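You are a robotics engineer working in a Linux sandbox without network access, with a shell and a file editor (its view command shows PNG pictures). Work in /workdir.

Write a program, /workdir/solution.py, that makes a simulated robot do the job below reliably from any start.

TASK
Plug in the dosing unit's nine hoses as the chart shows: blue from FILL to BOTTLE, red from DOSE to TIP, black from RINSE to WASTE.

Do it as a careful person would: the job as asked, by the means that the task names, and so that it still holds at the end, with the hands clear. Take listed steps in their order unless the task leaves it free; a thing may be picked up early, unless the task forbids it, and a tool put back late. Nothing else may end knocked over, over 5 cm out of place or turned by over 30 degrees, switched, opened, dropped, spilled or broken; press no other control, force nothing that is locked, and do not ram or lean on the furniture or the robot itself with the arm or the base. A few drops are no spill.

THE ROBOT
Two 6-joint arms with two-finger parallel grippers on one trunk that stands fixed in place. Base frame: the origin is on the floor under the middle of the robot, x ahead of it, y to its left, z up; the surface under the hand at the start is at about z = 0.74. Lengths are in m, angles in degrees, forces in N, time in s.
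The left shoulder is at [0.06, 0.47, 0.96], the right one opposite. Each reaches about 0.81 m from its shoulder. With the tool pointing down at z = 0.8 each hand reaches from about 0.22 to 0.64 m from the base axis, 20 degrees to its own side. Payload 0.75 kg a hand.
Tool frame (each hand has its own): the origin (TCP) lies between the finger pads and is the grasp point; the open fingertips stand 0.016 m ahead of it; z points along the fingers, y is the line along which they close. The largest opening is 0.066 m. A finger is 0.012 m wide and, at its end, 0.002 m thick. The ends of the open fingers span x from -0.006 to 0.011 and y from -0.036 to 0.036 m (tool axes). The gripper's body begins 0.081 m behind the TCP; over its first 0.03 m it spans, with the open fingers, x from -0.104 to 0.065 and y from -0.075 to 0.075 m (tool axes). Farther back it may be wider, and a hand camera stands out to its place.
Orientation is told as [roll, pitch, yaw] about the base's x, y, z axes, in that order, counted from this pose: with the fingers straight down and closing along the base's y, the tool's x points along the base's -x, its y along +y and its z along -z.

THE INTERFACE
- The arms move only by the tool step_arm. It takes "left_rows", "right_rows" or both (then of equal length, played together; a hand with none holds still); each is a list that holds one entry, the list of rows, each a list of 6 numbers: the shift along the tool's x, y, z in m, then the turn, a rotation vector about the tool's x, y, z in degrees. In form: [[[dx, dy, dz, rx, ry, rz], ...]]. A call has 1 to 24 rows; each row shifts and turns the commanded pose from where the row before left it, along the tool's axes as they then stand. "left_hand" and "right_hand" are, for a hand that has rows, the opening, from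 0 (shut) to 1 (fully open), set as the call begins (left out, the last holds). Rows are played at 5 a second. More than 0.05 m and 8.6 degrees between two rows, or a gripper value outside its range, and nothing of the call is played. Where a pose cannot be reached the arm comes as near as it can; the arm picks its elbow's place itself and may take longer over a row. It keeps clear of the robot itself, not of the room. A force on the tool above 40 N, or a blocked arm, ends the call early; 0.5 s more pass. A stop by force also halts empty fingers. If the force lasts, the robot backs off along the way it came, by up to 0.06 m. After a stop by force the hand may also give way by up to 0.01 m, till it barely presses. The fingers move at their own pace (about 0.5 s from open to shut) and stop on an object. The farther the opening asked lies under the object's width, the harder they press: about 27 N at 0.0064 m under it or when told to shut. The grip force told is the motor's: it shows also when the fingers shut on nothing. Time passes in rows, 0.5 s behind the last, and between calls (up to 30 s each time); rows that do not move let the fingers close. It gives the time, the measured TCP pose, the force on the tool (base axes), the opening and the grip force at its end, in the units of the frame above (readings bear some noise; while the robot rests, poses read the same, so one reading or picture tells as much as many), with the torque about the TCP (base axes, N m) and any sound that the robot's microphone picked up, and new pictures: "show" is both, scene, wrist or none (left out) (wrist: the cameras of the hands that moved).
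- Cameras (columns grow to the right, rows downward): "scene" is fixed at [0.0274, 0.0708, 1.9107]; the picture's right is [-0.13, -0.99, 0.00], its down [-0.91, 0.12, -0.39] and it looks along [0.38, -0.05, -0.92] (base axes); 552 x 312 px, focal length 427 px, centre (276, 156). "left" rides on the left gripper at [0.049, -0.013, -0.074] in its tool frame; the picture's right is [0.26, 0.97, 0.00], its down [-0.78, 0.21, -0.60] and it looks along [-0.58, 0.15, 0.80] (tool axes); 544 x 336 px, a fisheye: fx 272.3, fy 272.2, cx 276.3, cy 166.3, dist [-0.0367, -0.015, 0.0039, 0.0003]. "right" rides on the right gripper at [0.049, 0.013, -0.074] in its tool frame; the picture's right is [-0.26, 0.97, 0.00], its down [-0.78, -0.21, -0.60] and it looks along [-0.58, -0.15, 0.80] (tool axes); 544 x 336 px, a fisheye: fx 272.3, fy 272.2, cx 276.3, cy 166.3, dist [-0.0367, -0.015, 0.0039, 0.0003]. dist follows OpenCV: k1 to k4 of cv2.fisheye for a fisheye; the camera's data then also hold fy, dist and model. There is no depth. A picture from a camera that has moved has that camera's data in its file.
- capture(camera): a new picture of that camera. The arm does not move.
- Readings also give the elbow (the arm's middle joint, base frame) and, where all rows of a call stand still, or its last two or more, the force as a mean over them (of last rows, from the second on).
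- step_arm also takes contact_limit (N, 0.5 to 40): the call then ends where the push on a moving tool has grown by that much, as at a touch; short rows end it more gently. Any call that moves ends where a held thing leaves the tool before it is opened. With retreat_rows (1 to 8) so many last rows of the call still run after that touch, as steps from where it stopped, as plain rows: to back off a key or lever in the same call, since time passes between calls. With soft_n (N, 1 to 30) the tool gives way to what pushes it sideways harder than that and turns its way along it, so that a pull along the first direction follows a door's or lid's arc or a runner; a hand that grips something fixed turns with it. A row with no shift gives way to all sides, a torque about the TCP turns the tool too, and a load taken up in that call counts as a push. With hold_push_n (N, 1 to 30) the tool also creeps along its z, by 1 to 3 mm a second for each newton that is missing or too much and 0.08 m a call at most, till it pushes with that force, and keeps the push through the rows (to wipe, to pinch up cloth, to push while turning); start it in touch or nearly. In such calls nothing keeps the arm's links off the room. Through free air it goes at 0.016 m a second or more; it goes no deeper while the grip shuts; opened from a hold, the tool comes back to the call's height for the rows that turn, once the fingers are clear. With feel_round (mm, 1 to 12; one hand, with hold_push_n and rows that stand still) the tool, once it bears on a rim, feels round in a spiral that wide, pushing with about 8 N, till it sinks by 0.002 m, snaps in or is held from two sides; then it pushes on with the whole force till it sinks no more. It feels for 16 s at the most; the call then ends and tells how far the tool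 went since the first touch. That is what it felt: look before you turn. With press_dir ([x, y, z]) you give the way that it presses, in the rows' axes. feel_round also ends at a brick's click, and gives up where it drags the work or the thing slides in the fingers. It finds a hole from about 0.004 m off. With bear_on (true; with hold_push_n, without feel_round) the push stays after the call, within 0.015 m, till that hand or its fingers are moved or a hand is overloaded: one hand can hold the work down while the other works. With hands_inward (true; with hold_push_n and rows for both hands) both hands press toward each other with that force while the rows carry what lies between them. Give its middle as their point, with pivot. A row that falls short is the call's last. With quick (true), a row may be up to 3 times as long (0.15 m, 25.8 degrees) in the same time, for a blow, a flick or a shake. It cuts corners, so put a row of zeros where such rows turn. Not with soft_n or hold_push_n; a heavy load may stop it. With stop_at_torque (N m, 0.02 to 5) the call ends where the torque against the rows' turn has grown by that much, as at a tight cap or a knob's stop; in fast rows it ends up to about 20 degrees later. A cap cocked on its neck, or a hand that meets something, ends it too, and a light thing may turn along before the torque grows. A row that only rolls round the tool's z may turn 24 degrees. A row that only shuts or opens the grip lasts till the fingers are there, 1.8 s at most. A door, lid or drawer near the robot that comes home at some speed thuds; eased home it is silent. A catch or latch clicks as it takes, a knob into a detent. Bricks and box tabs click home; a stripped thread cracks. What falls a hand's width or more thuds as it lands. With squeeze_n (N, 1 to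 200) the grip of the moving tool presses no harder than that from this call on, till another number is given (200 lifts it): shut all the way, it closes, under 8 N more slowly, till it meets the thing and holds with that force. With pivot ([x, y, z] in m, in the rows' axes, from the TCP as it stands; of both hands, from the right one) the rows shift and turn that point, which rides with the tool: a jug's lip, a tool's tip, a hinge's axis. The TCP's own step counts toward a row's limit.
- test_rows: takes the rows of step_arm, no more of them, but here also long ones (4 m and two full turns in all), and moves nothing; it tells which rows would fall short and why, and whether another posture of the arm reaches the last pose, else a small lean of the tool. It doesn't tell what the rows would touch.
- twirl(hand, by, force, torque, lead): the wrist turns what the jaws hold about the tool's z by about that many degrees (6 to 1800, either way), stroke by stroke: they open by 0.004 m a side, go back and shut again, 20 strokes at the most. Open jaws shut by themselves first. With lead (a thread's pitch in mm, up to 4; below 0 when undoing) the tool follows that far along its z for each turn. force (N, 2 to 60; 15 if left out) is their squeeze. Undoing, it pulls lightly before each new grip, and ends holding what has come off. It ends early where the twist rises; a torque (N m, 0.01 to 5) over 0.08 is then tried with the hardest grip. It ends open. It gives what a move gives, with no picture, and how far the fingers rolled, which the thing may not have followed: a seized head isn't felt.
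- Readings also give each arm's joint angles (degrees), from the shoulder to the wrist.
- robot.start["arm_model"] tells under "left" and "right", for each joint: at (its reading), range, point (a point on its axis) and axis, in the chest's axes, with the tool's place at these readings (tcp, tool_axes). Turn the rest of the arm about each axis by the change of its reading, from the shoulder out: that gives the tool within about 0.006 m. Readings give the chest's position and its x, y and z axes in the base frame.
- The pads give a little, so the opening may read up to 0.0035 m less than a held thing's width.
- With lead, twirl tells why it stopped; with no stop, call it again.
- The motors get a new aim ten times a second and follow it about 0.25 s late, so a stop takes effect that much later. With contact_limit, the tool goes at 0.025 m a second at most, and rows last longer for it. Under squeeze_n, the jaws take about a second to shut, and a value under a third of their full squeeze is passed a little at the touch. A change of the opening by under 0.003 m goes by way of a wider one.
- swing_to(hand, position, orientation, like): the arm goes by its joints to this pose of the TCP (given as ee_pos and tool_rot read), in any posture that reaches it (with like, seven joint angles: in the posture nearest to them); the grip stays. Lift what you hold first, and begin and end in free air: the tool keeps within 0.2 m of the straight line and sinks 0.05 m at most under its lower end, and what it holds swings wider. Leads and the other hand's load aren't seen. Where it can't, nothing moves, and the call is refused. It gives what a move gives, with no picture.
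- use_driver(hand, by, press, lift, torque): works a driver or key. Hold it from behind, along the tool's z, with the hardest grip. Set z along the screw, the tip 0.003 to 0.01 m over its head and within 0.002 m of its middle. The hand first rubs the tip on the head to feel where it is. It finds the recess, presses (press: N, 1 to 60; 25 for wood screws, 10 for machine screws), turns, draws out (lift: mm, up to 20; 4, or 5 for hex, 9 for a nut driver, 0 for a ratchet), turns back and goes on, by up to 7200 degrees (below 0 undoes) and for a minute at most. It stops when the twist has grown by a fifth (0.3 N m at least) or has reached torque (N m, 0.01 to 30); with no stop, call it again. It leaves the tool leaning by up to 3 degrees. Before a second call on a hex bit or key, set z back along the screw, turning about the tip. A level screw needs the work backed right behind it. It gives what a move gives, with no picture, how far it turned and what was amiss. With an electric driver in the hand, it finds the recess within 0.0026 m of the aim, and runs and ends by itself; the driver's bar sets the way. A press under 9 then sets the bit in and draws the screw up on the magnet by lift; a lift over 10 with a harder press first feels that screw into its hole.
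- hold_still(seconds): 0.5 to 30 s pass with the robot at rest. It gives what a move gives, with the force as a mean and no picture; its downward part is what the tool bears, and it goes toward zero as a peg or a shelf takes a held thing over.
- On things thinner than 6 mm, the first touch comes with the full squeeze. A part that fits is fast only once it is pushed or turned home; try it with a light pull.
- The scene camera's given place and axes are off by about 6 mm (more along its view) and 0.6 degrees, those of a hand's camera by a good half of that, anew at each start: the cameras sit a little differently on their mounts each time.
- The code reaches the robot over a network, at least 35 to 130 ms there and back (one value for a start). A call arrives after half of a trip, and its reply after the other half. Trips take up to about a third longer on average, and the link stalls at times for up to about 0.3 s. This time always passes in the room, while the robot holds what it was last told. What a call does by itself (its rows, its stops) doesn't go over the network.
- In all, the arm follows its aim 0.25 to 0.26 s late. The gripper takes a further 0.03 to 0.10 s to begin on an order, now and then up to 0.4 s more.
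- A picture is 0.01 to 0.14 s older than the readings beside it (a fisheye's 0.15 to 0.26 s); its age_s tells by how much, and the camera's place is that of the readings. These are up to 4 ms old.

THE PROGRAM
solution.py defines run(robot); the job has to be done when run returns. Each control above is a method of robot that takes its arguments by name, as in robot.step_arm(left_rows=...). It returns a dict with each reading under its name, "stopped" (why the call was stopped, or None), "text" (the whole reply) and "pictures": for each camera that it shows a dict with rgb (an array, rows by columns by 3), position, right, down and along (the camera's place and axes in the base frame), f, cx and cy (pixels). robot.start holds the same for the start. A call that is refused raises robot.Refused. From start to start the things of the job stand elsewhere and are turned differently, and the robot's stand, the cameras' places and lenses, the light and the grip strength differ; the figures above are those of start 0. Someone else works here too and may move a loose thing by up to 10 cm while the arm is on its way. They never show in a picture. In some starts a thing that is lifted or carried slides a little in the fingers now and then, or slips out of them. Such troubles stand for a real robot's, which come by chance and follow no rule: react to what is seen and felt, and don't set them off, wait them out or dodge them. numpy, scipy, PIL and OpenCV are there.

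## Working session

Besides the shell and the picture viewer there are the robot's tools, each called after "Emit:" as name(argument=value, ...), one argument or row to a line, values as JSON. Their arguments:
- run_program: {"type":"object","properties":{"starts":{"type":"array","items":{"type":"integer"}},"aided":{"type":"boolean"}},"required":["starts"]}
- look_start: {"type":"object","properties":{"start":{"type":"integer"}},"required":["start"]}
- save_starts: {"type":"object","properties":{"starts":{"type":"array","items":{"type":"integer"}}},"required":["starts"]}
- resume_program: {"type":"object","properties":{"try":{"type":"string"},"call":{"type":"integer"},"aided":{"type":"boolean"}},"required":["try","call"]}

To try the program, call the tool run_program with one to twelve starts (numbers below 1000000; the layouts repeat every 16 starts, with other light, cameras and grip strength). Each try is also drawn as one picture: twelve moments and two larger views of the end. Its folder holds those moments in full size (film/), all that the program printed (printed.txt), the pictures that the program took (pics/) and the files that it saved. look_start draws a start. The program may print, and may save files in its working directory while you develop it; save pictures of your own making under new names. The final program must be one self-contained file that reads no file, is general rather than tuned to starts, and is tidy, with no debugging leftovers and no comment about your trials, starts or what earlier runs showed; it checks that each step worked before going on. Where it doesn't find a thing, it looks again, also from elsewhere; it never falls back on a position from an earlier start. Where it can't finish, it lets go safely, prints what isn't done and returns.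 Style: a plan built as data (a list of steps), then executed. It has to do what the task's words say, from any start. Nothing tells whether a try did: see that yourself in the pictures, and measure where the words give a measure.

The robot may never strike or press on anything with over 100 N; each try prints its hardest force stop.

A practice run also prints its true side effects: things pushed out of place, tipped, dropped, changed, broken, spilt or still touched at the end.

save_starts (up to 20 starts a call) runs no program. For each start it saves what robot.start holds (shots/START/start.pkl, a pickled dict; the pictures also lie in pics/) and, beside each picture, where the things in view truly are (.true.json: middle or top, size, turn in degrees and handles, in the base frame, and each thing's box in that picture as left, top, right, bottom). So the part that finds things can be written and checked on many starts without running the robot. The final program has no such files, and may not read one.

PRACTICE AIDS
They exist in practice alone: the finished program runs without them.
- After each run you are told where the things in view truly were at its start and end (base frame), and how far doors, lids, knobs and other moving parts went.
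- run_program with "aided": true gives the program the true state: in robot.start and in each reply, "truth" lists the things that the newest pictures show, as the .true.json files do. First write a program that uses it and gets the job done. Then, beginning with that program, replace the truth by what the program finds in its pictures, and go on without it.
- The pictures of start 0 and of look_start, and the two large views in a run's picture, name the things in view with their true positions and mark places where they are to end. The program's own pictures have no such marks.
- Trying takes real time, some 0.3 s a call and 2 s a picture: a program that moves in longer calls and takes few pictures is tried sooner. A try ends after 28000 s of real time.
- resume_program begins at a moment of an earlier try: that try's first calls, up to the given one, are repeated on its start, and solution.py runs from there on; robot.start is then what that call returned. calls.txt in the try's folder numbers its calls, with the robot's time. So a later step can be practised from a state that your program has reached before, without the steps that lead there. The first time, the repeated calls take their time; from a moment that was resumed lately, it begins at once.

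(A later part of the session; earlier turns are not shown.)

View /workdir/v/a.png

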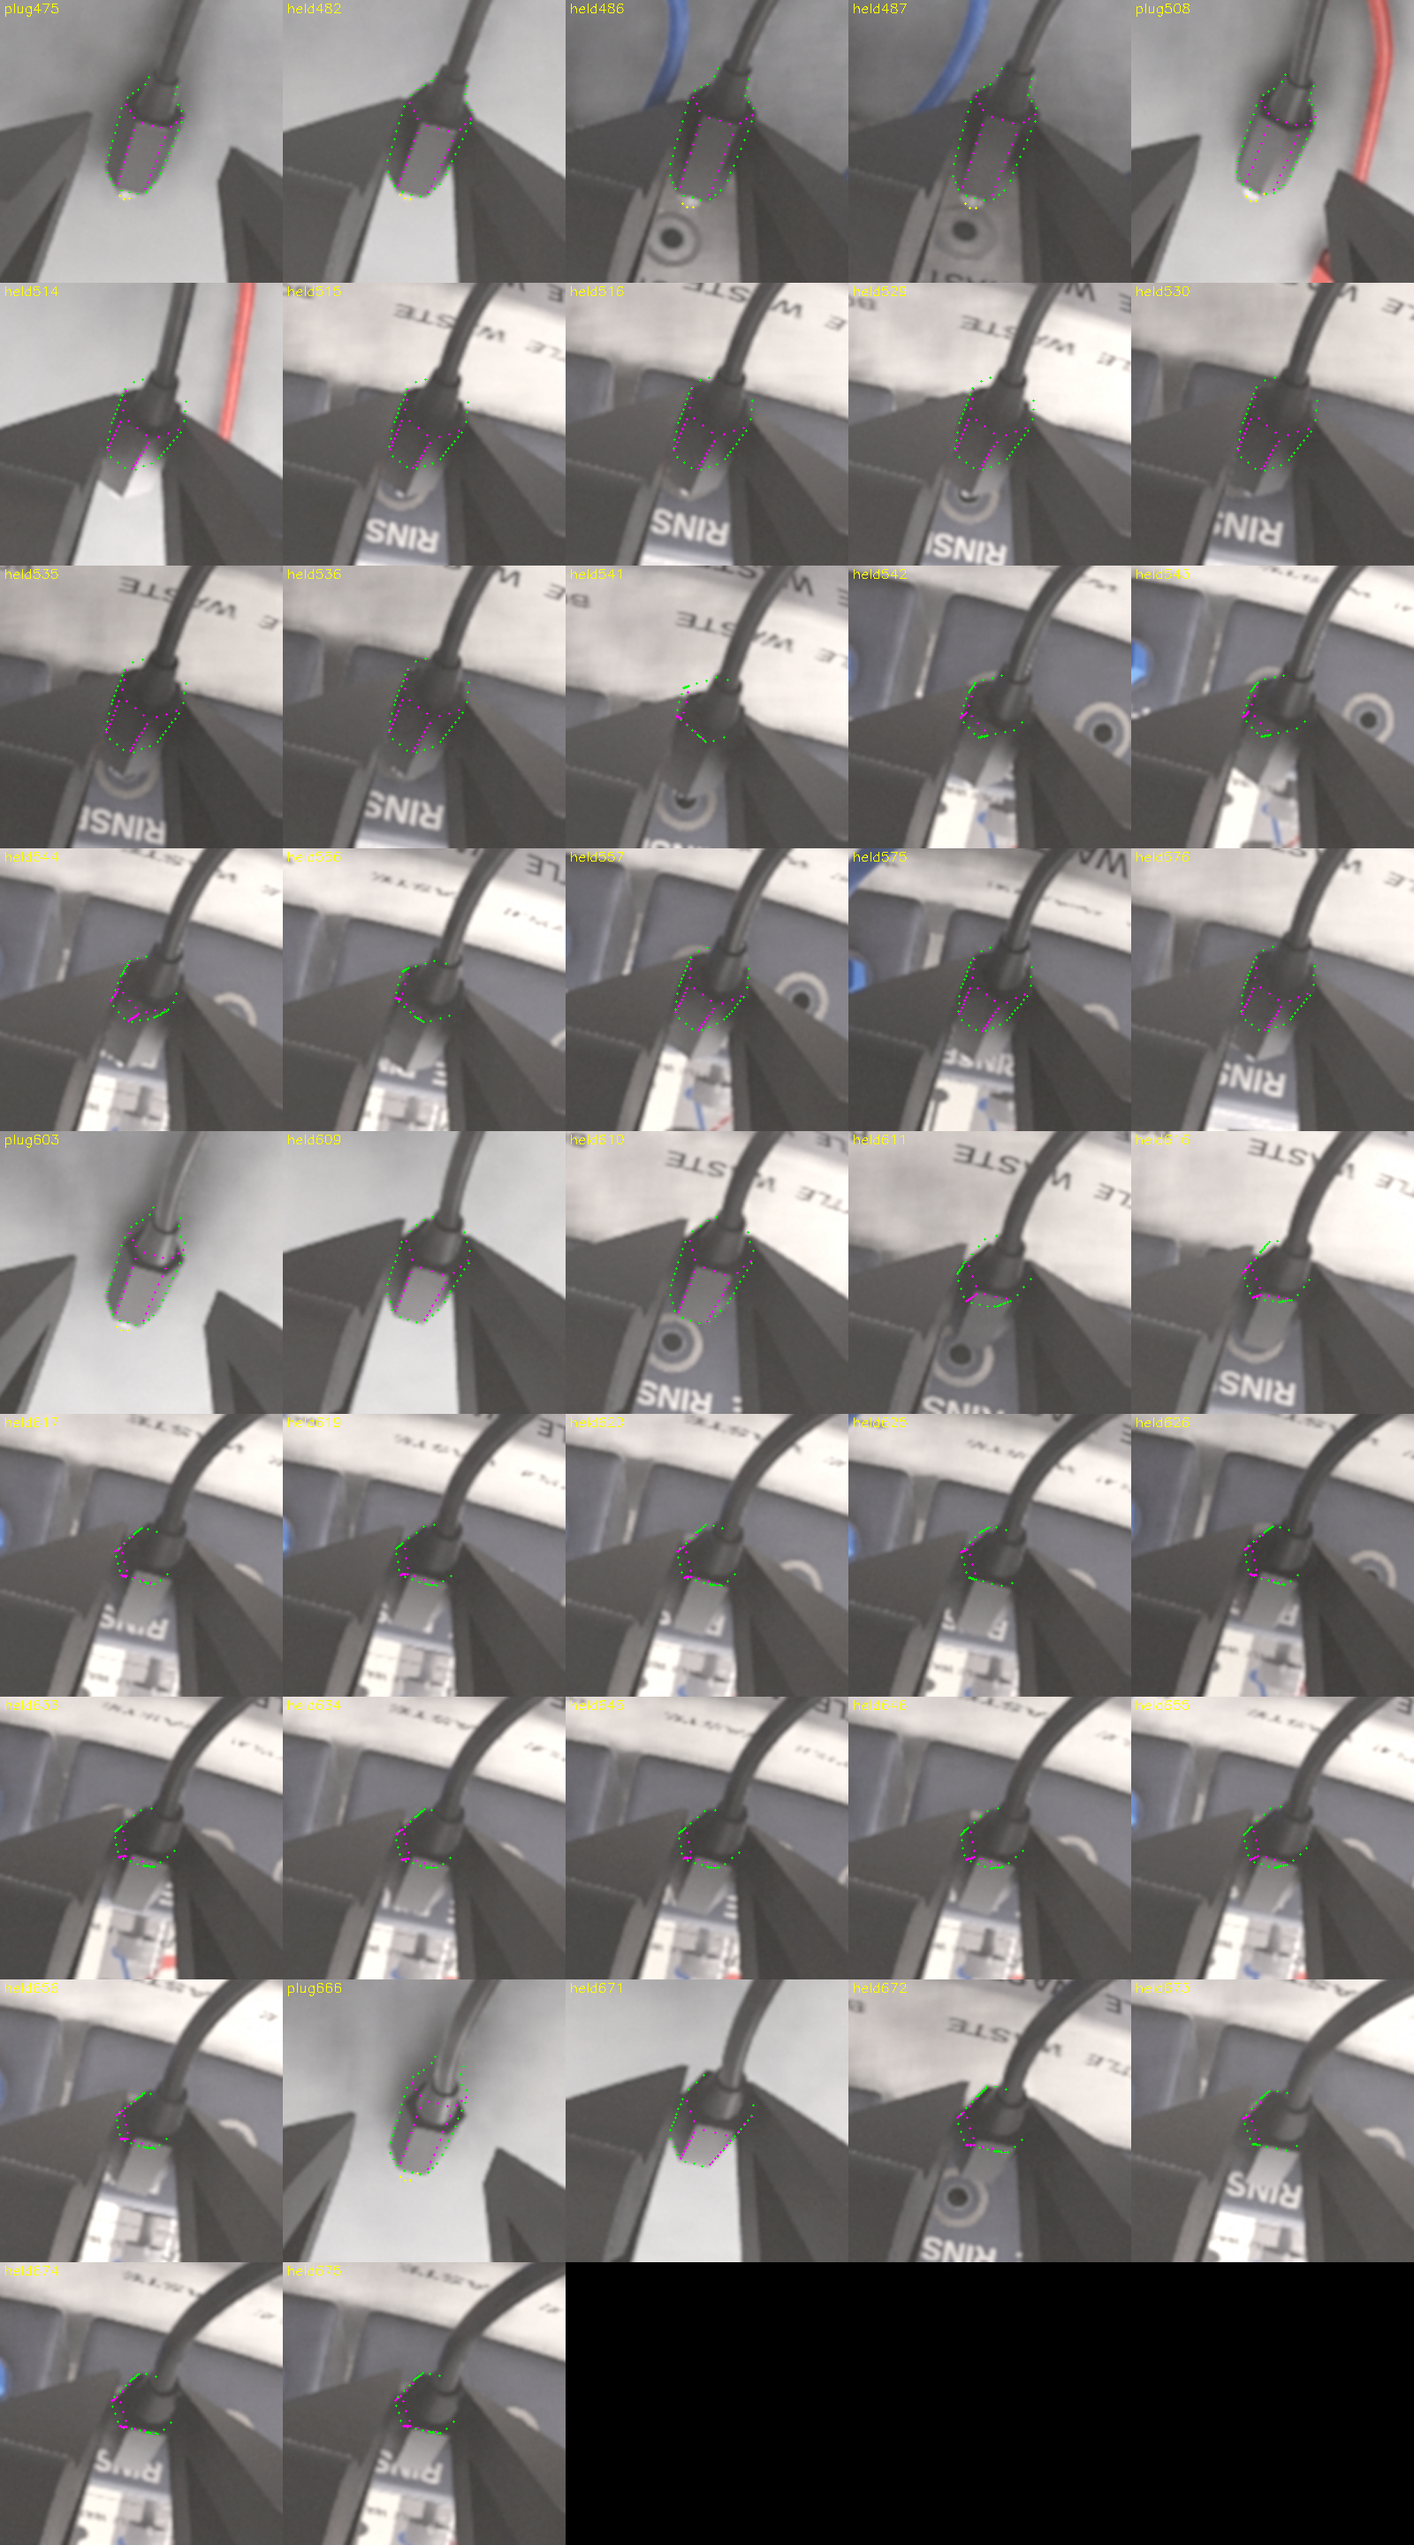

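```bash
cd /workdir && wc -l src/* && cat src/a_geometry.py src/b_arm.py
```

```text
  215 src/a_geometry.py
  206 src/b_arm.py
  179 src/c_calibration.py
  271 src/d_plugs.py
  156 src/e_hand.py
  546 src/f_job.py
 1573 total
"""Plugs the dosing unit's nine hoses in as its chart shows.

Both arms are first calibrated on the printed rings of the sockets. Then, module by module, each
hose goes into its lower socket and is laid out on the table, and its free plug is fetched from
there to the upper socket. Lengths are in m and angles in radians; a pose is a 4 x 4 matrix.
"""
from contextlib import suppress
from dataclasses import dataclass
from itertools import permutations, product

import cv2
import numpy as np
from scipy import ndimage
from scipy.optimize import least_squares
from scipy.spatial.transform import Rotation

DEG = np.pi / 180
X, Y, Z = np.eye(3)
TABLE = 0.74
COLOURS = ("blue", "red", "black")
MODULES = ("ACID", "ALKALI", "HARDNESS")

# The unit's frame: origin at the middle lower socket, x into the face, y to the left, z up.
# Sockets 0 to 8 are the lower ones from left to right, 9 to 17 the upper ones.
SOCKETS = np.array([[0.055 * row, 0.116 * (1 - module) + 0.034 * (1 - column), 0.056 * row]
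                    for row in (0, 1) for module in range(3) for column in range(3)])
SOCKET_HEIGHT = 0.034
RING = 0.008
CHART = np.array([[0.301 + 0.042 * row, 0.133 * (1 - module) + 0.042 * (1 - column), 0.143 + 0.086 * row]
                  for row in (0, 1) for module in range(3) for column in range(3)])
# Boxes as lowest and highest corner: housing, modules, cylinders, and the chart on its stand.
UNIT_BOXES = np.array([[[0.0, -0.179, -0.04], [0.24, 0.179, 0.027]],
                       [[0.055, -0.169, 0.0], [0.2, 0.169, 0.082]],
                       [[0.146, -0.135, 0.0], [0.185, 0.135, 0.152]],
                       [[0.243, -0.222, -0.04], [0.5, 0.222, 0.15]],
                       [[0.29, -0.222, 0.0], [0.5, 0.222, 0.4]]])
BENCH = np.array([[-0.232, -0.547], [0.32, 0.547]])
WALL = np.array([[[-1.0, -1.0, -1.0], [1.0, BENCH[0, 1], 1.0]]])
PEDESTAL = np.array([[[-0.3, -0.6, 0.0], [0.175, 0.6, 0.9]]])


class Trouble(Exception):
    """A step did not work out."""


class Missing(Trouble):
    """The plug for a step was not found, or cannot be taken where it lies."""


# ---------------------------------------------------------------- geometry

def frame(place=(0, 0, 0), turn=(0, 0, 0)):
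    """The pose with this origin and rotation vector."""
    pose = np.eye(4)
    pose[:3, :3] = cv2.Rodrigues(np.array(turn, float))[0]
    pose[:3, 3] = place
    return pose


def inverse(pose):
    return np.linalg.inv(pose)


def carried(pose, points):
    return np.asarray(points) @ pose[:3, :3].T + pose[:3, 3]


def difference(start, end):
    """Shift and rotation vector from one pose to another, in the axes of the first."""
    step = inverse(start) @ end
    return np.r_[step[:3, 3], Rotation.from_matrix(step[:3, :3]).as_rotvec()]


def shifted(pose, shift):
    return frame(shift) @ pose


def heading(pose):
    return np.arctan2(pose[1, 0], pose[0, 0])


def wrapped(angle):
    return (angle + np.pi) % (2 * np.pi) - np.pi


def norm(vectors):
    return np.linalg.norm(vectors, axis=-1)


def direction(vectors):
    return vectors / (norm(vectors)[..., None] + 1e-12)


def tool_pose(place, yaw=0.0, tilt=0.0, roll=0.0):
    """Fingers down, then tilted forward, rolled about the forward line and turned about z."""
    return frame(place, yaw * Z) @ frame(turn=roll * X) @ frame(turn=(np.pi - tilt) * Y)


def box_distance(points, boxes):
    """The distance of each point from the nearest box; negative inside one."""
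    outside = np.maximum(boxes[:, 0] - points[..., None, :], points[..., None, :] - boxes[:, 1])
    return (norm(np.maximum(outside, 0)) + np.minimum(outside.max(-1), 0)).min(-1)


class Camera:
    """A fisheye picture with the pose that it was taken from."""

    def __init__(self, picture, pose):
        self.picture, self.pose = picture, pose
        self.eye = pose[:3, 3]
        self.focal = np.array([picture["f"], picture["fy"]])
        self.centre = np.array([picture["cx"], picture["cy"]])
        self.size = np.array(picture["rgb"].shape[1::-1])

    def at(self, pose):
        return Camera(self.picture, pose)

    def seen_from(self, pose):
        return self.at(inverse(pose) @ self.pose)

    def nudged(self, change):
        return self.at(self.pose @ frame(change[:3], change[3:]))

    def stretch(self, angle):
        square, k = angle * angle, self.picture["dist"]
        return 1 + square * (k[0] + square * (k[1] + square * (k[2] + square * k[3])))

    def project(self, points):
        local = (np.asarray(points) - self.eye) @ self.pose[:3, :3]
        radius = np.hypot(local[..., 0], local[..., 1]) + 1e-12
        angle = np.minimum(np.arctan2(radius, local[..., 2]), 1.5)
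        return local[..., :2] * (angle * self.stretch(angle) / radius)[..., None] * self.focal + self.centre

    def ray(self, pixels):
        flat = (np.asarray(pixels, float) - self.centre) / self.focal
        angle = radius = norm(flat)[..., None]
        for _ in range(6):
            angle = radius / self.stretch(angle)
        return np.concatenate([direction(flat) * np.sin(angle), np.cos(angle)], -1) @ self.pose[:3, :3].T

    def on_level(self, pixels, height):
        ray = self.ray(pixels)
        return self.eye + ray * ((height - self.eye[2]) / ray[..., 2])[..., None]

    def shows(self, pixels, margin=3):
        inside = ((pixels > margin) & (pixels < self.size - 1 - margin)).all(-1)
        return inside & (norm((pixels - self.centre) / self.focal) < 0.98)

    def edge_normals(self, points, tangents, outward):
        """Pixels of points on edges, and the edges' outward normals in the picture."""
        pixels = self.project(points)
        along = self.project(points + 1e-4 * direction(tangents)) - pixels
        normals = direction(along[..., ::-1] * [1, -1])
        side = ((self.project(points + 1e-3 * outward) - pixels) * normals).sum(-1)
        return pixels, normals * np.sign(side)[..., None]

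    def layer(self, name):
        """Log brightness, or how strongly each pixel shows a hose colour."""
        if name not in self.picture:
            rgb = self.picture["rgb"].astype(np.float32)
            if name in ("red", "blue"):
                own = 0 if name == "red" else 2
                self.picture[name] = (rgb[..., own] - (rgb[..., 1] + rgb[..., 2 - own]) / 2) / 100
            else:
                self.picture[name] = np.log(rgb.mean(2) + 10) * (-1 if name == "black" else 1)
        return self.picture[name]

    def slopes(self, name, blur):
        key = (name, blur)
        if key not in self.picture:
            self.picture[key] = np.dstack([ndimage.gaussian_filter(self.layer(name), blur, order=order)
                                           for order in ((0, 1), (1, 0))])
        return self.picture[key]

    def sample(self, name, points):
        return sample(self.layer(name), self.project(points))


def sample(image, pixels):
    pixels = np.asarray(pixels, np.float32)
    rows = pixels.reshape(-1, pixels.shape[-2], 2)
    values = cv2.remap(image, rows, None, cv2.INTER_LINEAR, borderMode=cv2.BORDER_REPLICATE)
    return values.reshape(pixels.shape[:-1] + image.shape[2:])


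def grid(middle, across, down, half_width, half_height, step):
    """A raster of points on a plane, to resample a picture on."""
    columns, rows = (np.arange(-round(half / step), round(half / step) + 1) * step
                     for half in (half_width, half_height))
    return middle + columns[None, :, None] * across + rows[:, None, None] * down


def peak(profiles):
    """Place (in samples from the middle) and height of each row's maximum; height 0 at its ends."""
    rows, count = np.arange(len(profiles)), profiles.shape[1]
    best = profiles.argmax(1)
    inner = best.clip(1, count - 2)
    before, here, after = (profiles[rows, inner + k] for k in (-1, 0, 1))
    fine = (0.5 * (before - after) / np.minimum(before - 2 * here + after, -1e-9)).clip(-1, 1)
    return inner + fine - (count - 1) / 2, np.where(best == inner, here, 0)


def fall_profiles(image, pixels, normals, reach):
    """How fast the image falls off along each normal, in half pixels up to reach either way."""
    offsets = np.arange(-reach - 3, reach + 3.01, 0.5)
    values = sample(image, pixels[:, None] + normals[:, None] * offsets[:, None])
    return -2 * ndimage.gaussian_filter1d(values, 1.5, axis=1, order=1)[:, 6:-6]


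def maxima(score, size, least):
    """Rows and columns of the local maxima above least, the highest first."""
    rows, columns = np.nonzero((score == ndimage.maximum_filter(score, size)) & (score > least))
    return sorted(zip(rows, columns), key=lambda at: -score[at])


# ---------------------------------------------------------------- the arms

JOINTS = [0, 1, 3, 4, 5, 6]
LIMITS = np.array([[-170, 170], [-98, 66], [16, 172], [-170, 170], [13, 120], [-171, 171]]) * DEG
FULL_GAP = 0.066
ROW_SHIFT, ROW_TURN, CALL_ROWS = 0.034, 7 * DEG, 24
# Averaging a path over one swing of a hanging hose (in rows) leaves the hose at rest.
SMOOTHING = np.array([0.8, 1, 1, 1, 0.8]) / 4.6


class Arm:
    """One arm. Its joint angles are the true ones: the readings plus the calibrated offsets."""

    def __init__(self, robot, side):
        self.robot, self.side = robot, side
        self.sign = 1 if side == "left" else -1
        self.senses = np.array([-self.sign, 1, 1, -self.sign, 1, -self.sign])
        model = robot.start["arm_model"][side]
        points, angles = np.array(model["point"]), np.radians(model["at"])[JOINTS] * self.senses
        upper = points[3] - points[1]
        self.shoulder = points[1] + robot.start["chest position"]
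        self.upper, self.fore = norm(upper), norm(points[5] - points[3])
        self.hand = norm(np.array(model["tcp"]) - points[5])
        self.crank = np.arctan2(upper @ [np.cos(angles[0]), np.sin(angles[0]), 0], upper[2]) - angles[1]
        self.offsets = np.zeros(6)
        self.note(robot.start)
        picture = robot.start["pictures"][side]
        seen = frame(picture["position"])
        seen[:3, :3] = Rotation.from_matrix(np.array([picture[k] for k in ("right", "down", "along")]).T).as_matrix()
        self.mount = inverse(self.pose()) @ seen
        self.aim, self.synced = self.reading, False
        # How far the aim must lead each joint while it turns down (row 0) and up (row 1).
        self.lead = np.array([[-0.15, -1.5, -0.7, 0, 0, 0], [0.15, -0.25, 0.05, 0, 0, 0]]) * DEG
        self.way = np.zeros(6, int)
        self.sounds = []

    def note(self, reply):
        self.reply = reply
        told = frame(reply[self.side + "_ee_pos"])
        told[:3, :3] = Rotation.from_euler("xyz", reply[self.side + "_tool_rot"], degrees=True).as_matrix()
        near = np.radians(reply[self.side + "_joint angles"])[JOINTS] * self.senses
        exact = self.solve(told @ frame(turn=np.pi * Y))
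        self.reading = near if exact is None or np.abs(exact - near).max() > 2 * DEG else exact
        self.gap = reply[self.side + "_finger_gap"]
        self.force = np.array(reply[self.side + "_ft_force"])

    @property
    def joints(self):
        return self.reading + self.offsets

    def links(self, q):
        """Elbow, wrist and the forearm's frame."""
        base = frame(self.shoulder, q[0] * Z)
        elbow = carried(base @ frame(turn=(q[1] + self.crank) * Y), self.upper * Z)
        forearm = frame(elbow, q[0] * Z) @ frame(turn=(q[1] + q[2]) * Y) @ frame(self.fore * Z)
        return elbow, forearm[:3, 3], forearm

    def pose(self, q=None):
        q = self.joints if q is None else q
        wrist = frame(turn=q[3] * Z) @ frame(turn=q[4] * Y) @ frame(self.hand * Z, q[5] * Z)
        return self.links(q)[2] @ wrist

    def jacobian(self, q, point=(0, 0, 0)):
        """How a point of the tool moves with each joint."""
        place = carried(self.pose(q), point)
        return np.array([carried(self.pose(q + 1e-6 * unit), point) - place for unit in np.eye(6)]).T / 1e-6

    def solve(self, pose):
        """The joint angles for a pose, elbow up and wrist bent down; None if it is too far."""
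        reach = carried(pose, -self.hand * Z) - self.shoulder
        cosine = (reach @ reach - self.upper ** 2 - self.fore ** 2) / (2 * self.upper * self.fore)
        if abs(cosine) > 1:
            return None
        bend = np.arccos(cosine)
        inner = np.arctan2(self.fore * np.sin(bend), self.upper + self.fore * cosine)
        lift = np.arctan2(np.hypot(*reach[:2]), reach[2]) - inner - self.crank
        q = np.array([np.arctan2(reach[1], reach[0]), lift, bend + self.crank, 0, 0, 0])
        rest = self.links(q)[2][:3, :3].T @ pose[:3, :3]
        q[3:] = (np.arctan2(rest[1, 2], rest[0, 2]), np.arccos(rest[2, 2].clip(-1, 1)),
                 np.arctan2(rest[2, 1], -rest[2, 0]))
        return q

    def margin(self, pose):
        """How far the joints stay from their limits in a pose; negative if it can't be taken."""
        q = self.solve(pose)
        if q is None:
            return -np.pi
        spare = np.minimum(q - self.offsets - LIMITS[:, 0], LIMITS[:, 1] - q + self.offsets)
        return min(spare.min(), (q[2] - self.crank - 14 * DEG) / 2)

    def reaches(self, pose):
        return self.margin(pose) >= 0

    def path(self, poses):
        """Joint angles along straight lines through the poses; the wrist's joints turn evenly."""
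        path = [self.joints]
        for pose in poses:
            start, end = path[-1], self.solve(pose)
            if self.margin(pose) < -4 * DEG:
                raise Trouble("a pose is out of reach")
            first, last = self.pose(start)[:3, 3], pose[:3, 3]
            count = int(max(norm(last - first) / 0.012, np.abs(end - start).max() / (4 * DEG))) + 1
            for share in np.arange(1, count) / count:
                q = start + share * (end - start)
                slope = self.jacobian(q)[:, :3]
                for _ in range(3):
                    miss = first + share * (last - first) - self.pose(q)[:3, 3]
                    q[:3] += np.linalg.solve(slope.T @ slope + 2e-4 * np.eye(3), slope.T @ miss)
                    q[2] = max(q[2], self.crank + 10 * DEG)
                path.append(q)
            path.append(end)

    def move(self, *poses, pace=1.0, gap=None, look=False):
        """Goes through the poses in free air; gives a picture from the end if asked."""
        path = self.path(poses)
        places = [self.pose(q) for q in path]
        steps = np.array([difference(a, b) for a, b in zip(places, places[1:])])
        cost = np.max([norm(steps[:, :3]) / (ROW_SHIFT * pace), norm(steps[:, 3:]) / ROW_TURN,
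                       np.abs(np.diff(path, axis=0)).max(1) / (10 * DEG)], 0)
        clock = np.r_[0, np.cumsum(cost + 1e-9)]
        calls = int(clock[-1] / (CALL_ROWS - len(SMOOTHING) - 1)) + 1
        for call in range(calls):
            times = clock[-1] / calls * (call + np.linspace(0, 1, int(clock[-1] / calls) + 2))
            if len(times) > 3:
                times = np.convolve(np.pad(times, len(SMOOTHING) - 1, "edge"), SMOOTHING, "valid")
            rows = np.array([np.interp(times[1:], clock, column) for column in path.T]).T
            self.follow(rows, gap, look and call == calls - 1)
        return self.camera() if look else None

    def follow(self, rows, gap, look):
        """Plays joint angles, leading each joint by what its friction needs, and learns that lead."""
        lead, way, last = self.aim - self.reading, self.way.copy(), self.joints
        aims, columns = [], np.arange(6)
        driven = np.zeros(6, bool)
        for q in rows:
            wanted = (q > last).astype(int)
            turning = np.abs(q - last) > np.where(wanted == way, 0.01, 0.12) * DEG
            way, last = np.where(turning, wanted, way), np.where(turning, q, last)
            driven |= turning
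            lead = np.where(turning, self.lead[way, columns], lead)
            aims.append(last - self.offsets + lead)
        self.play(aims + aims[-1:] * 2 * look, gap, look)
        _keep('lead', side=self.side, q=self.joints, lag=self.aim - self.reading, way=way, driven=driven, miss=rows[-1] - self.joints)
        change = np.where(driven, self.aim - self.reading - self.lead[way, columns], 0)
        self.lead[way, columns] += change
        self.lead[1 - way, columns] += change * np.where(columns > 2, 1, 0.5 * (way == self.way))
        self.lead[1 - way, columns] += np.maximum(self.lead[0] - self.lead[1], 0) * (1 - 2 * way)
        self.way = way

    def play(self, aims, gap=None, look=False):
        """Sends aims (joint angles as they are read) as rows."""
        rows, last = [], self.pose(self.aim)
        for aim in aims:
            pose = self.pose(aim)
            step = difference(last, pose)
            count = int(max(norm(step[:3]) / 0.049, norm(step[3:]) / (8.5 * DEG))) + 1
            for left in range(count, 0, -1):
                step = difference(last, pose) / left
                rows.append([*map(float, step[:3]), *map(float, step[3:] / DEG)])
                last = last @ frame(step[:3], step[3:])
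        self.aim = aims[-1]
        for first in range(0, len(rows), CALL_ROWS):
            order = {self.side + "_rows": [rows[first:first + CALL_ROWS]]}
            if gap is not None:
                order[self.side + "_hand"] = gap / FULL_GAP
            if look and first + CALL_ROWS >= len(rows):
                order["show"] = "wrist"
            self.call(self.robot.step_arm, **order)

    def call(self, control, **order):
        try:
            self.note(control(**order))
        except self.robot.Refused as refusal:
            self.aim, self.synced = self.reading, False
            raise Trouble(f"the {self.side} arm refused: {refusal}") from refusal
        self.sounds += [line for line in self.reply["text"].splitlines() if line.startswith("heard")]
        if self.reply["stopped"] or "out of reach" in self.reply["text"]:
            self.aim, self.synced = self.reading, False
            raise Trouble(f"the {self.side} arm stopped: {self.reply['stopped'] or 'out of reach'}")

    def heard(self, sound):
        """How often a sound has come during this arm's calls."""
        return sum(line.count(sound) for line in self.sounds)

    def swing(self, pose):
        """Goes to a pose in free air by the joints, which also makes the aim known exactly."""
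        aim = self.solve(pose) - self.offsets
        told = self.pose(aim)
        angles = Rotation.from_matrix((told @ frame(turn=np.pi * Y))[:3, :3]).as_euler("xyz", degrees=True)
        self.call(self.robot.swing_to, hand=self.side, position=told[:3, 3].tolist(),
                  orientation=angles.tolist(), like=np.insert(aim * self.senses / DEG, 2, 0).tolist())
        self.aim, self.synced = aim, True

    def grip(self, gap, look=False):
        self.play([self.aim] * 3, gap, look)
        return self.camera() if look else None

    def camera(self):
        """The hand camera's picture at the present pose, in the base frame."""
        pictures = self.reply.get("pictures") or {}
        if self.side not in pictures:
            pictures = self.robot.capture(camera=self.side)["pictures"]
        return Camera(dict(pictures[self.side]), self.pose() @ self.mount)
```

```bash
cd /workdir && cat src/c_calibration.py
```

```text
# ---------------------------------------------------------------- calibration

# Straight pieces of the open fingers' outline as the right camera sees it (tool frame, mm).
FINGER_EDGES = np.array([[[-0.7, 32.3, 12.1], [-16.8, 36.4, -43.9]], [[-1.0, 32.4, 14.0], [2.9, 32.2, 14.0]],
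                         [[9.4, 34.8, 13.2], [16.1, 48.7, -19.9]], [[-2.7, -33.3, 12.7], [-19.0, -36.4, -43.4]],
                         [[-1.2, -32.2, 14.3], [2.7, -31.8, 14.3]], [[9.0, -35.7, 13.2], [16.1, -48.9, -20.1]]]) / 1000
MOUNT_SPREAD = np.array([0.004] * 3 + [0.3 * DEG] * 3)
AROUND = np.array([[0, np.cos(a), np.sin(a)] for a in np.arange(32) * np.pi / 16])


def fit_mount(arm, picture):
    """Where the hand camera sits, from the open fingers' outline: pose and whitening matrix, or None."""
    grey = picture["rgb"].mean(2, dtype=np.float32) / 100
    nominal = Camera(dict(picture, grey=grey), arm.mount)
    edges = FINGER_EDGES * [1, -arm.sign, 1]
    shares = [np.linspace(0, 1, count)[:, None] for count in (20, 8, 14) * 2]
    points = np.vstack([a + share * (b - a) for (a, b), share in zip(edges, shares)])
    tangents = np.vstack([0 * share + b - a for (a, b), share in zip(edges, shares)])
    core = np.c_[np.full(len(points), 0.002), 0.04 * np.sign(points[:, 1]), np.full(len(points), -0.012)]
    _, normals = nominal.edge_normals(points, tangents, direction(points - core))
    span = np.arange(-0.012, 0.0121, 0.001)
    shifts = np.stack(np.meshgrid(span, span, span), -1).reshape(-1, 3)
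    rise = (sample(nominal.slopes("grey", 2.0), nominal.project(points - shifts[:, None])) * normals).sum(-1)
    change = np.r_[shifts[np.tanh(rise / 0.08).sum(1).argmax()] @ arm.mount[:3, :3], 0, 0, 0]
    for reach in (5, 3, 2):
        pixels, normals = nominal.nudged(change).edge_normals(points, tangents, direction(points - core))
        offsets, strength = peak(-fall_profiles(grey, pixels, normals, reach))
        good, found = strength > 0.06, pixels + normals * offsets[:, None] / 2

        def misses(x):
            off = ((nominal.nudged(x).project(points) - found) * normals).sum(1)
            return np.r_[off[good] / 0.6, x / MOUNT_SPREAD / 2]

        fit = least_squares(misses, change, loss="soft_l1", x_scale=MOUNT_SPREAD)
        change = fit.x
    if (np.abs(fit.fun[:-6]) < 1.5).sum() < 0.6 * len(points):
        return None
    return nominal.nudged(change).pose, whitening(fit.jac, 0.0003, 0.05 * DEG)


def whitening(jacobian, shift, turn):
    """The matrix that weighs a pose's error by a fit's own spread plus a least spread."""
    spread = np.linalg.inv(jacobian.T @ jacobian) + np.diag([shift ** 2] * 3 + [turn ** 2] * 3)
    return np.linalg.cholesky(np.linalg.inv(spread)).T


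def ring_match(camera, points, step, upper):
    """How much each point of a raster on the unit's face looks like an empty socket."""
    radius = norm(grid(np.zeros(3), Y, Z, 0.0105, 0.0105, step / 4))
    ring, hole = np.abs(radius - RING) < 0.001, radius < 0.0033
    pattern = (ring - 0.4 * hole if upper else -0.5 * ring - hole).astype(np.float32)
    blur = 0.9 * norm(points.mean((0, 1)) - camera.eye) / camera.focal[0] / (step / 4)
    pattern = cv2.GaussianBlur(pattern, (0, 0), blur)[len(radius) // 2 % 4::4, len(radius) // 2 % 4::4]
    match = cv2.matchTemplate(camera.sample("light", points), pattern, cv2.TM_CCOEFF_NORMED)
    return np.pad(match, len(pattern) // 2) * camera.shows(camera.project(points), 8)


def find_unit(camera):
    """The unit's rough pose from the row of lower sockets, or None."""
    best, row = (6.5, None), SOCKETS[:9, 1]
    for distance in (0.36, 0.43, 0.52):
        points = grid([distance, camera.eye[1], TABLE + SOCKET_HEIGHT], Y, Z, 0.36, 0.11, 0.001)
        match = ring_match(camera, points, 0.001, False)
        spots = maxima(match, 9, 0.55)[:30]
        if len(spots) < 6:
            continue
        places = camera.on_level(camera.project([points[at] for at in spots]), TABLE + SOCKET_HEIGHT)
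        for a, b in np.argwhere(places[:, None, 1] > places[:, 1] + 0.1):
            span = places[a] - places[b]
            for i, j in np.argwhere(np.abs((row[:, None] - row) / norm(span) - 1) < 0.15):
                expected = places[b] + span * ((row - row[j]) / (row[i] - row[j]))[:, None]
                miss = norm(expected[:, None] - places).min(1)
                score = np.exp(-(miss / 0.004) ** 2).sum()
                if score > best[0] and abs(span[0]) < 0.6 * span[1]:
                    best = score, frame(expected[4], np.arctan2(-span[0], span[1]) * Z)
    return best[1]


def ring_edges(camera, sockets, reach):
    """Points on the printed rings: on the model, in the picture, and the normals there."""
    step = 0.0002
    radii = RING + np.arange(-round(reach / step) - 10, round(reach / step) + 11) * step
    middles = np.repeat(SOCKETS[sockets], len(AROUND), 0)
    outward = np.tile(AROUND, (len(sockets), 1))
    values = camera.sample("light", middles[:, None] + outward[:, None] * radii[:, None])
    values = ndimage.gaussian_filter1d(values, 1.5, axis=1) * np.where(middles[:, 2:] > 0, 1, -1)
    inner, outer = values[:, 10:-10] - values[:, :-20], values[:, 10:-10] - values[:, 20:]
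    offsets, strength = peak(inner + outer)
    at = (np.arange(len(middles)), (inner + outer).argmax(1))
    found = middles + outward * (RING + offsets * step)[:, None]
    pixels, normals = camera.edge_normals(found, np.cross(outward, X), outward)
    scale = ((camera.project(found + 0.001 * outward) - pixels) * normals).sum(1)
    good = (np.minimum(inner[at], outer[at]) > np.maximum(0.05, 0.31 * strength)) & (strength > 0)
    good = (good & (scale > 0.6) & camera.shows(pixels)).reshape(len(sockets), -1)
    good = (good & (good.sum(1, keepdims=True) >= 10)).ravel()
    return (middles + RING * outward)[good], pixels[good], normals[good]


def track_rings(camera, sockets, windows, spread):
    """Refines a camera's pose in the unit's frame on these empty sockets: the fit, or None."""
    change, spread = np.zeros(6), np.repeat(spread, 3)
    sockets = [k for k in sockets if camera.shows(camera.project(SOCKETS[k]), 8)]
    for window in windows:
        moved, pairs = camera.nudged(change), []
        for k in sockets:
            points = grid(SOCKETS[k], Y, Z, window + 0.011, window + 0.011, 0.0005)
            match = ring_match(moved, points, 0.0005, k > 8)
            if match.max() > 0.55:
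                pairs.append((SOCKETS[k], moved.project(points[np.unravel_index(match.argmax(), match.shape)])))
        if not pairs:
            return None
        points, pixels = map(np.array, zip(*pairs))
        change = least_squares(lambda x: np.r_[(camera.nudged(x).project(points) - pixels).ravel(), x / spread],
                               change, loss="cauchy", f_scale=2, x_scale=spread).x
    for reach in (0.002, 0.001):
        points, pixels, normals = ring_edges(camera.nudged(change), sockets, reach) if sockets else ([],) * 3
        if len(points) < 14:
            return None
        fit = least_squares(
            lambda x: np.r_[((camera.nudged(x).project(points) - pixels) * normals).sum(1) / 0.4, x / spread],
            change, loss="soft_l1", x_scale=spread)
        change = fit.x
    return fit if np.median(np.abs(fit.fun[:-6])) < 0.9 else None


def read_chart(camera, module):
    """The columns of one module's lower and upper sockets for each colour, or None if unclear."""
    dots = CHART[[3 * module + column + 9 * row for row in (0, 1) for column in range(3)]]
    across, up = lattice(0.018, 0.018, step=0.002).T
    places = dots + (across[:, None] * Y + up[:, None] * direction(CHART[9] - CHART[0]))[:, None]
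    if not camera.shows(camera.project(dots), 8).all():
        return None
    blue, red, light = (camera.sample(name, places) for name in ("blue", "red", "light"))
    paper = np.percentile(light, 70)
    blue, red = ((tint - np.median(tint)) * 230 / np.exp(paper) for tint in (blue, red))
    marks = np.array([blue, red, (paper - light) / 0.6 - 2 * np.maximum(blue, red).clip(0)])
    score, lower, upper = max((marks[range(3), :, lower].clip(None, marks[range(3), :, np.add(upper, 3)]).min(0).max(),
                               lower, upper) for lower in permutations(range(3)) for upper in permutations(range(3)))
    _keep("chart", module=module, score=score, lower=lower, upper=upper)
    return dict(zip(COLOURS, zip(lower, upper))) if score > 0.4 else None


class Calibration:
    """Finds the joints' offsets, the cameras' mounts and the unit's pose from sightings of rings."""

    def __init__(self, arms):
        self.arms, self.unit, self.sightings = arms, None, []
        self.mounts = {arm: (arm.mount, np.diag(1 / MOUNT_SPREAD)) for arm in arms}

    def add(self, arm, camera, fit):
        pose = camera.nudged(fit.x).pose
        self.sightings.append((arm, arm.reading, pose, whitening(fit.jac, 0.0004, 0.1 * DEG)))

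    def unpack(self, x):
        parts = {arm: (part[:6], self.mounts[arm][0] @ frame(part[6:9], part[9:]))
                 for arm, part in zip(self.arms, x[4:].reshape(-1, 12))}
        return frame(x[:3], x[3] * Z), parts

    def misses(self, x):
        unit, parts = self.unpack(x)
        misses = [[(x[2] - TABLE - SOCKET_HEIGHT) / 0.002]]
        for arm, part in zip(self.arms, x[4:].reshape(-1, 12)):
            misses += [part[:6] / (2 * DEG), self.mounts[arm][1] @ part[6:]]
        for arm, reading, seen, weight in self.sightings:
            offsets, mount = parts[arm]
            miss = weight @ difference(unit @ seen, arm.pose(reading + offsets) @ mount)
            misses.append(miss / (1 + miss @ miss / 25) ** 0.25)
        return np.concatenate(misses)

    def update(self):
        x = np.r_[self.unit[:3, 3], heading(self.unit)]
        for arm in self.arms:
            x = np.r_[x, arm.offsets, difference(self.mounts[arm][0], arm.mount)]
        self.fit = least_squares(self.misses, x, x_scale=0.01, ftol=1e-4, max_nfev=20)
        self.unit, parts = self.unpack(self.fit.x)
        for arm, (offsets, mount) in parts.items():
            arm.offsets, arm.mount = offsets, mount
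```

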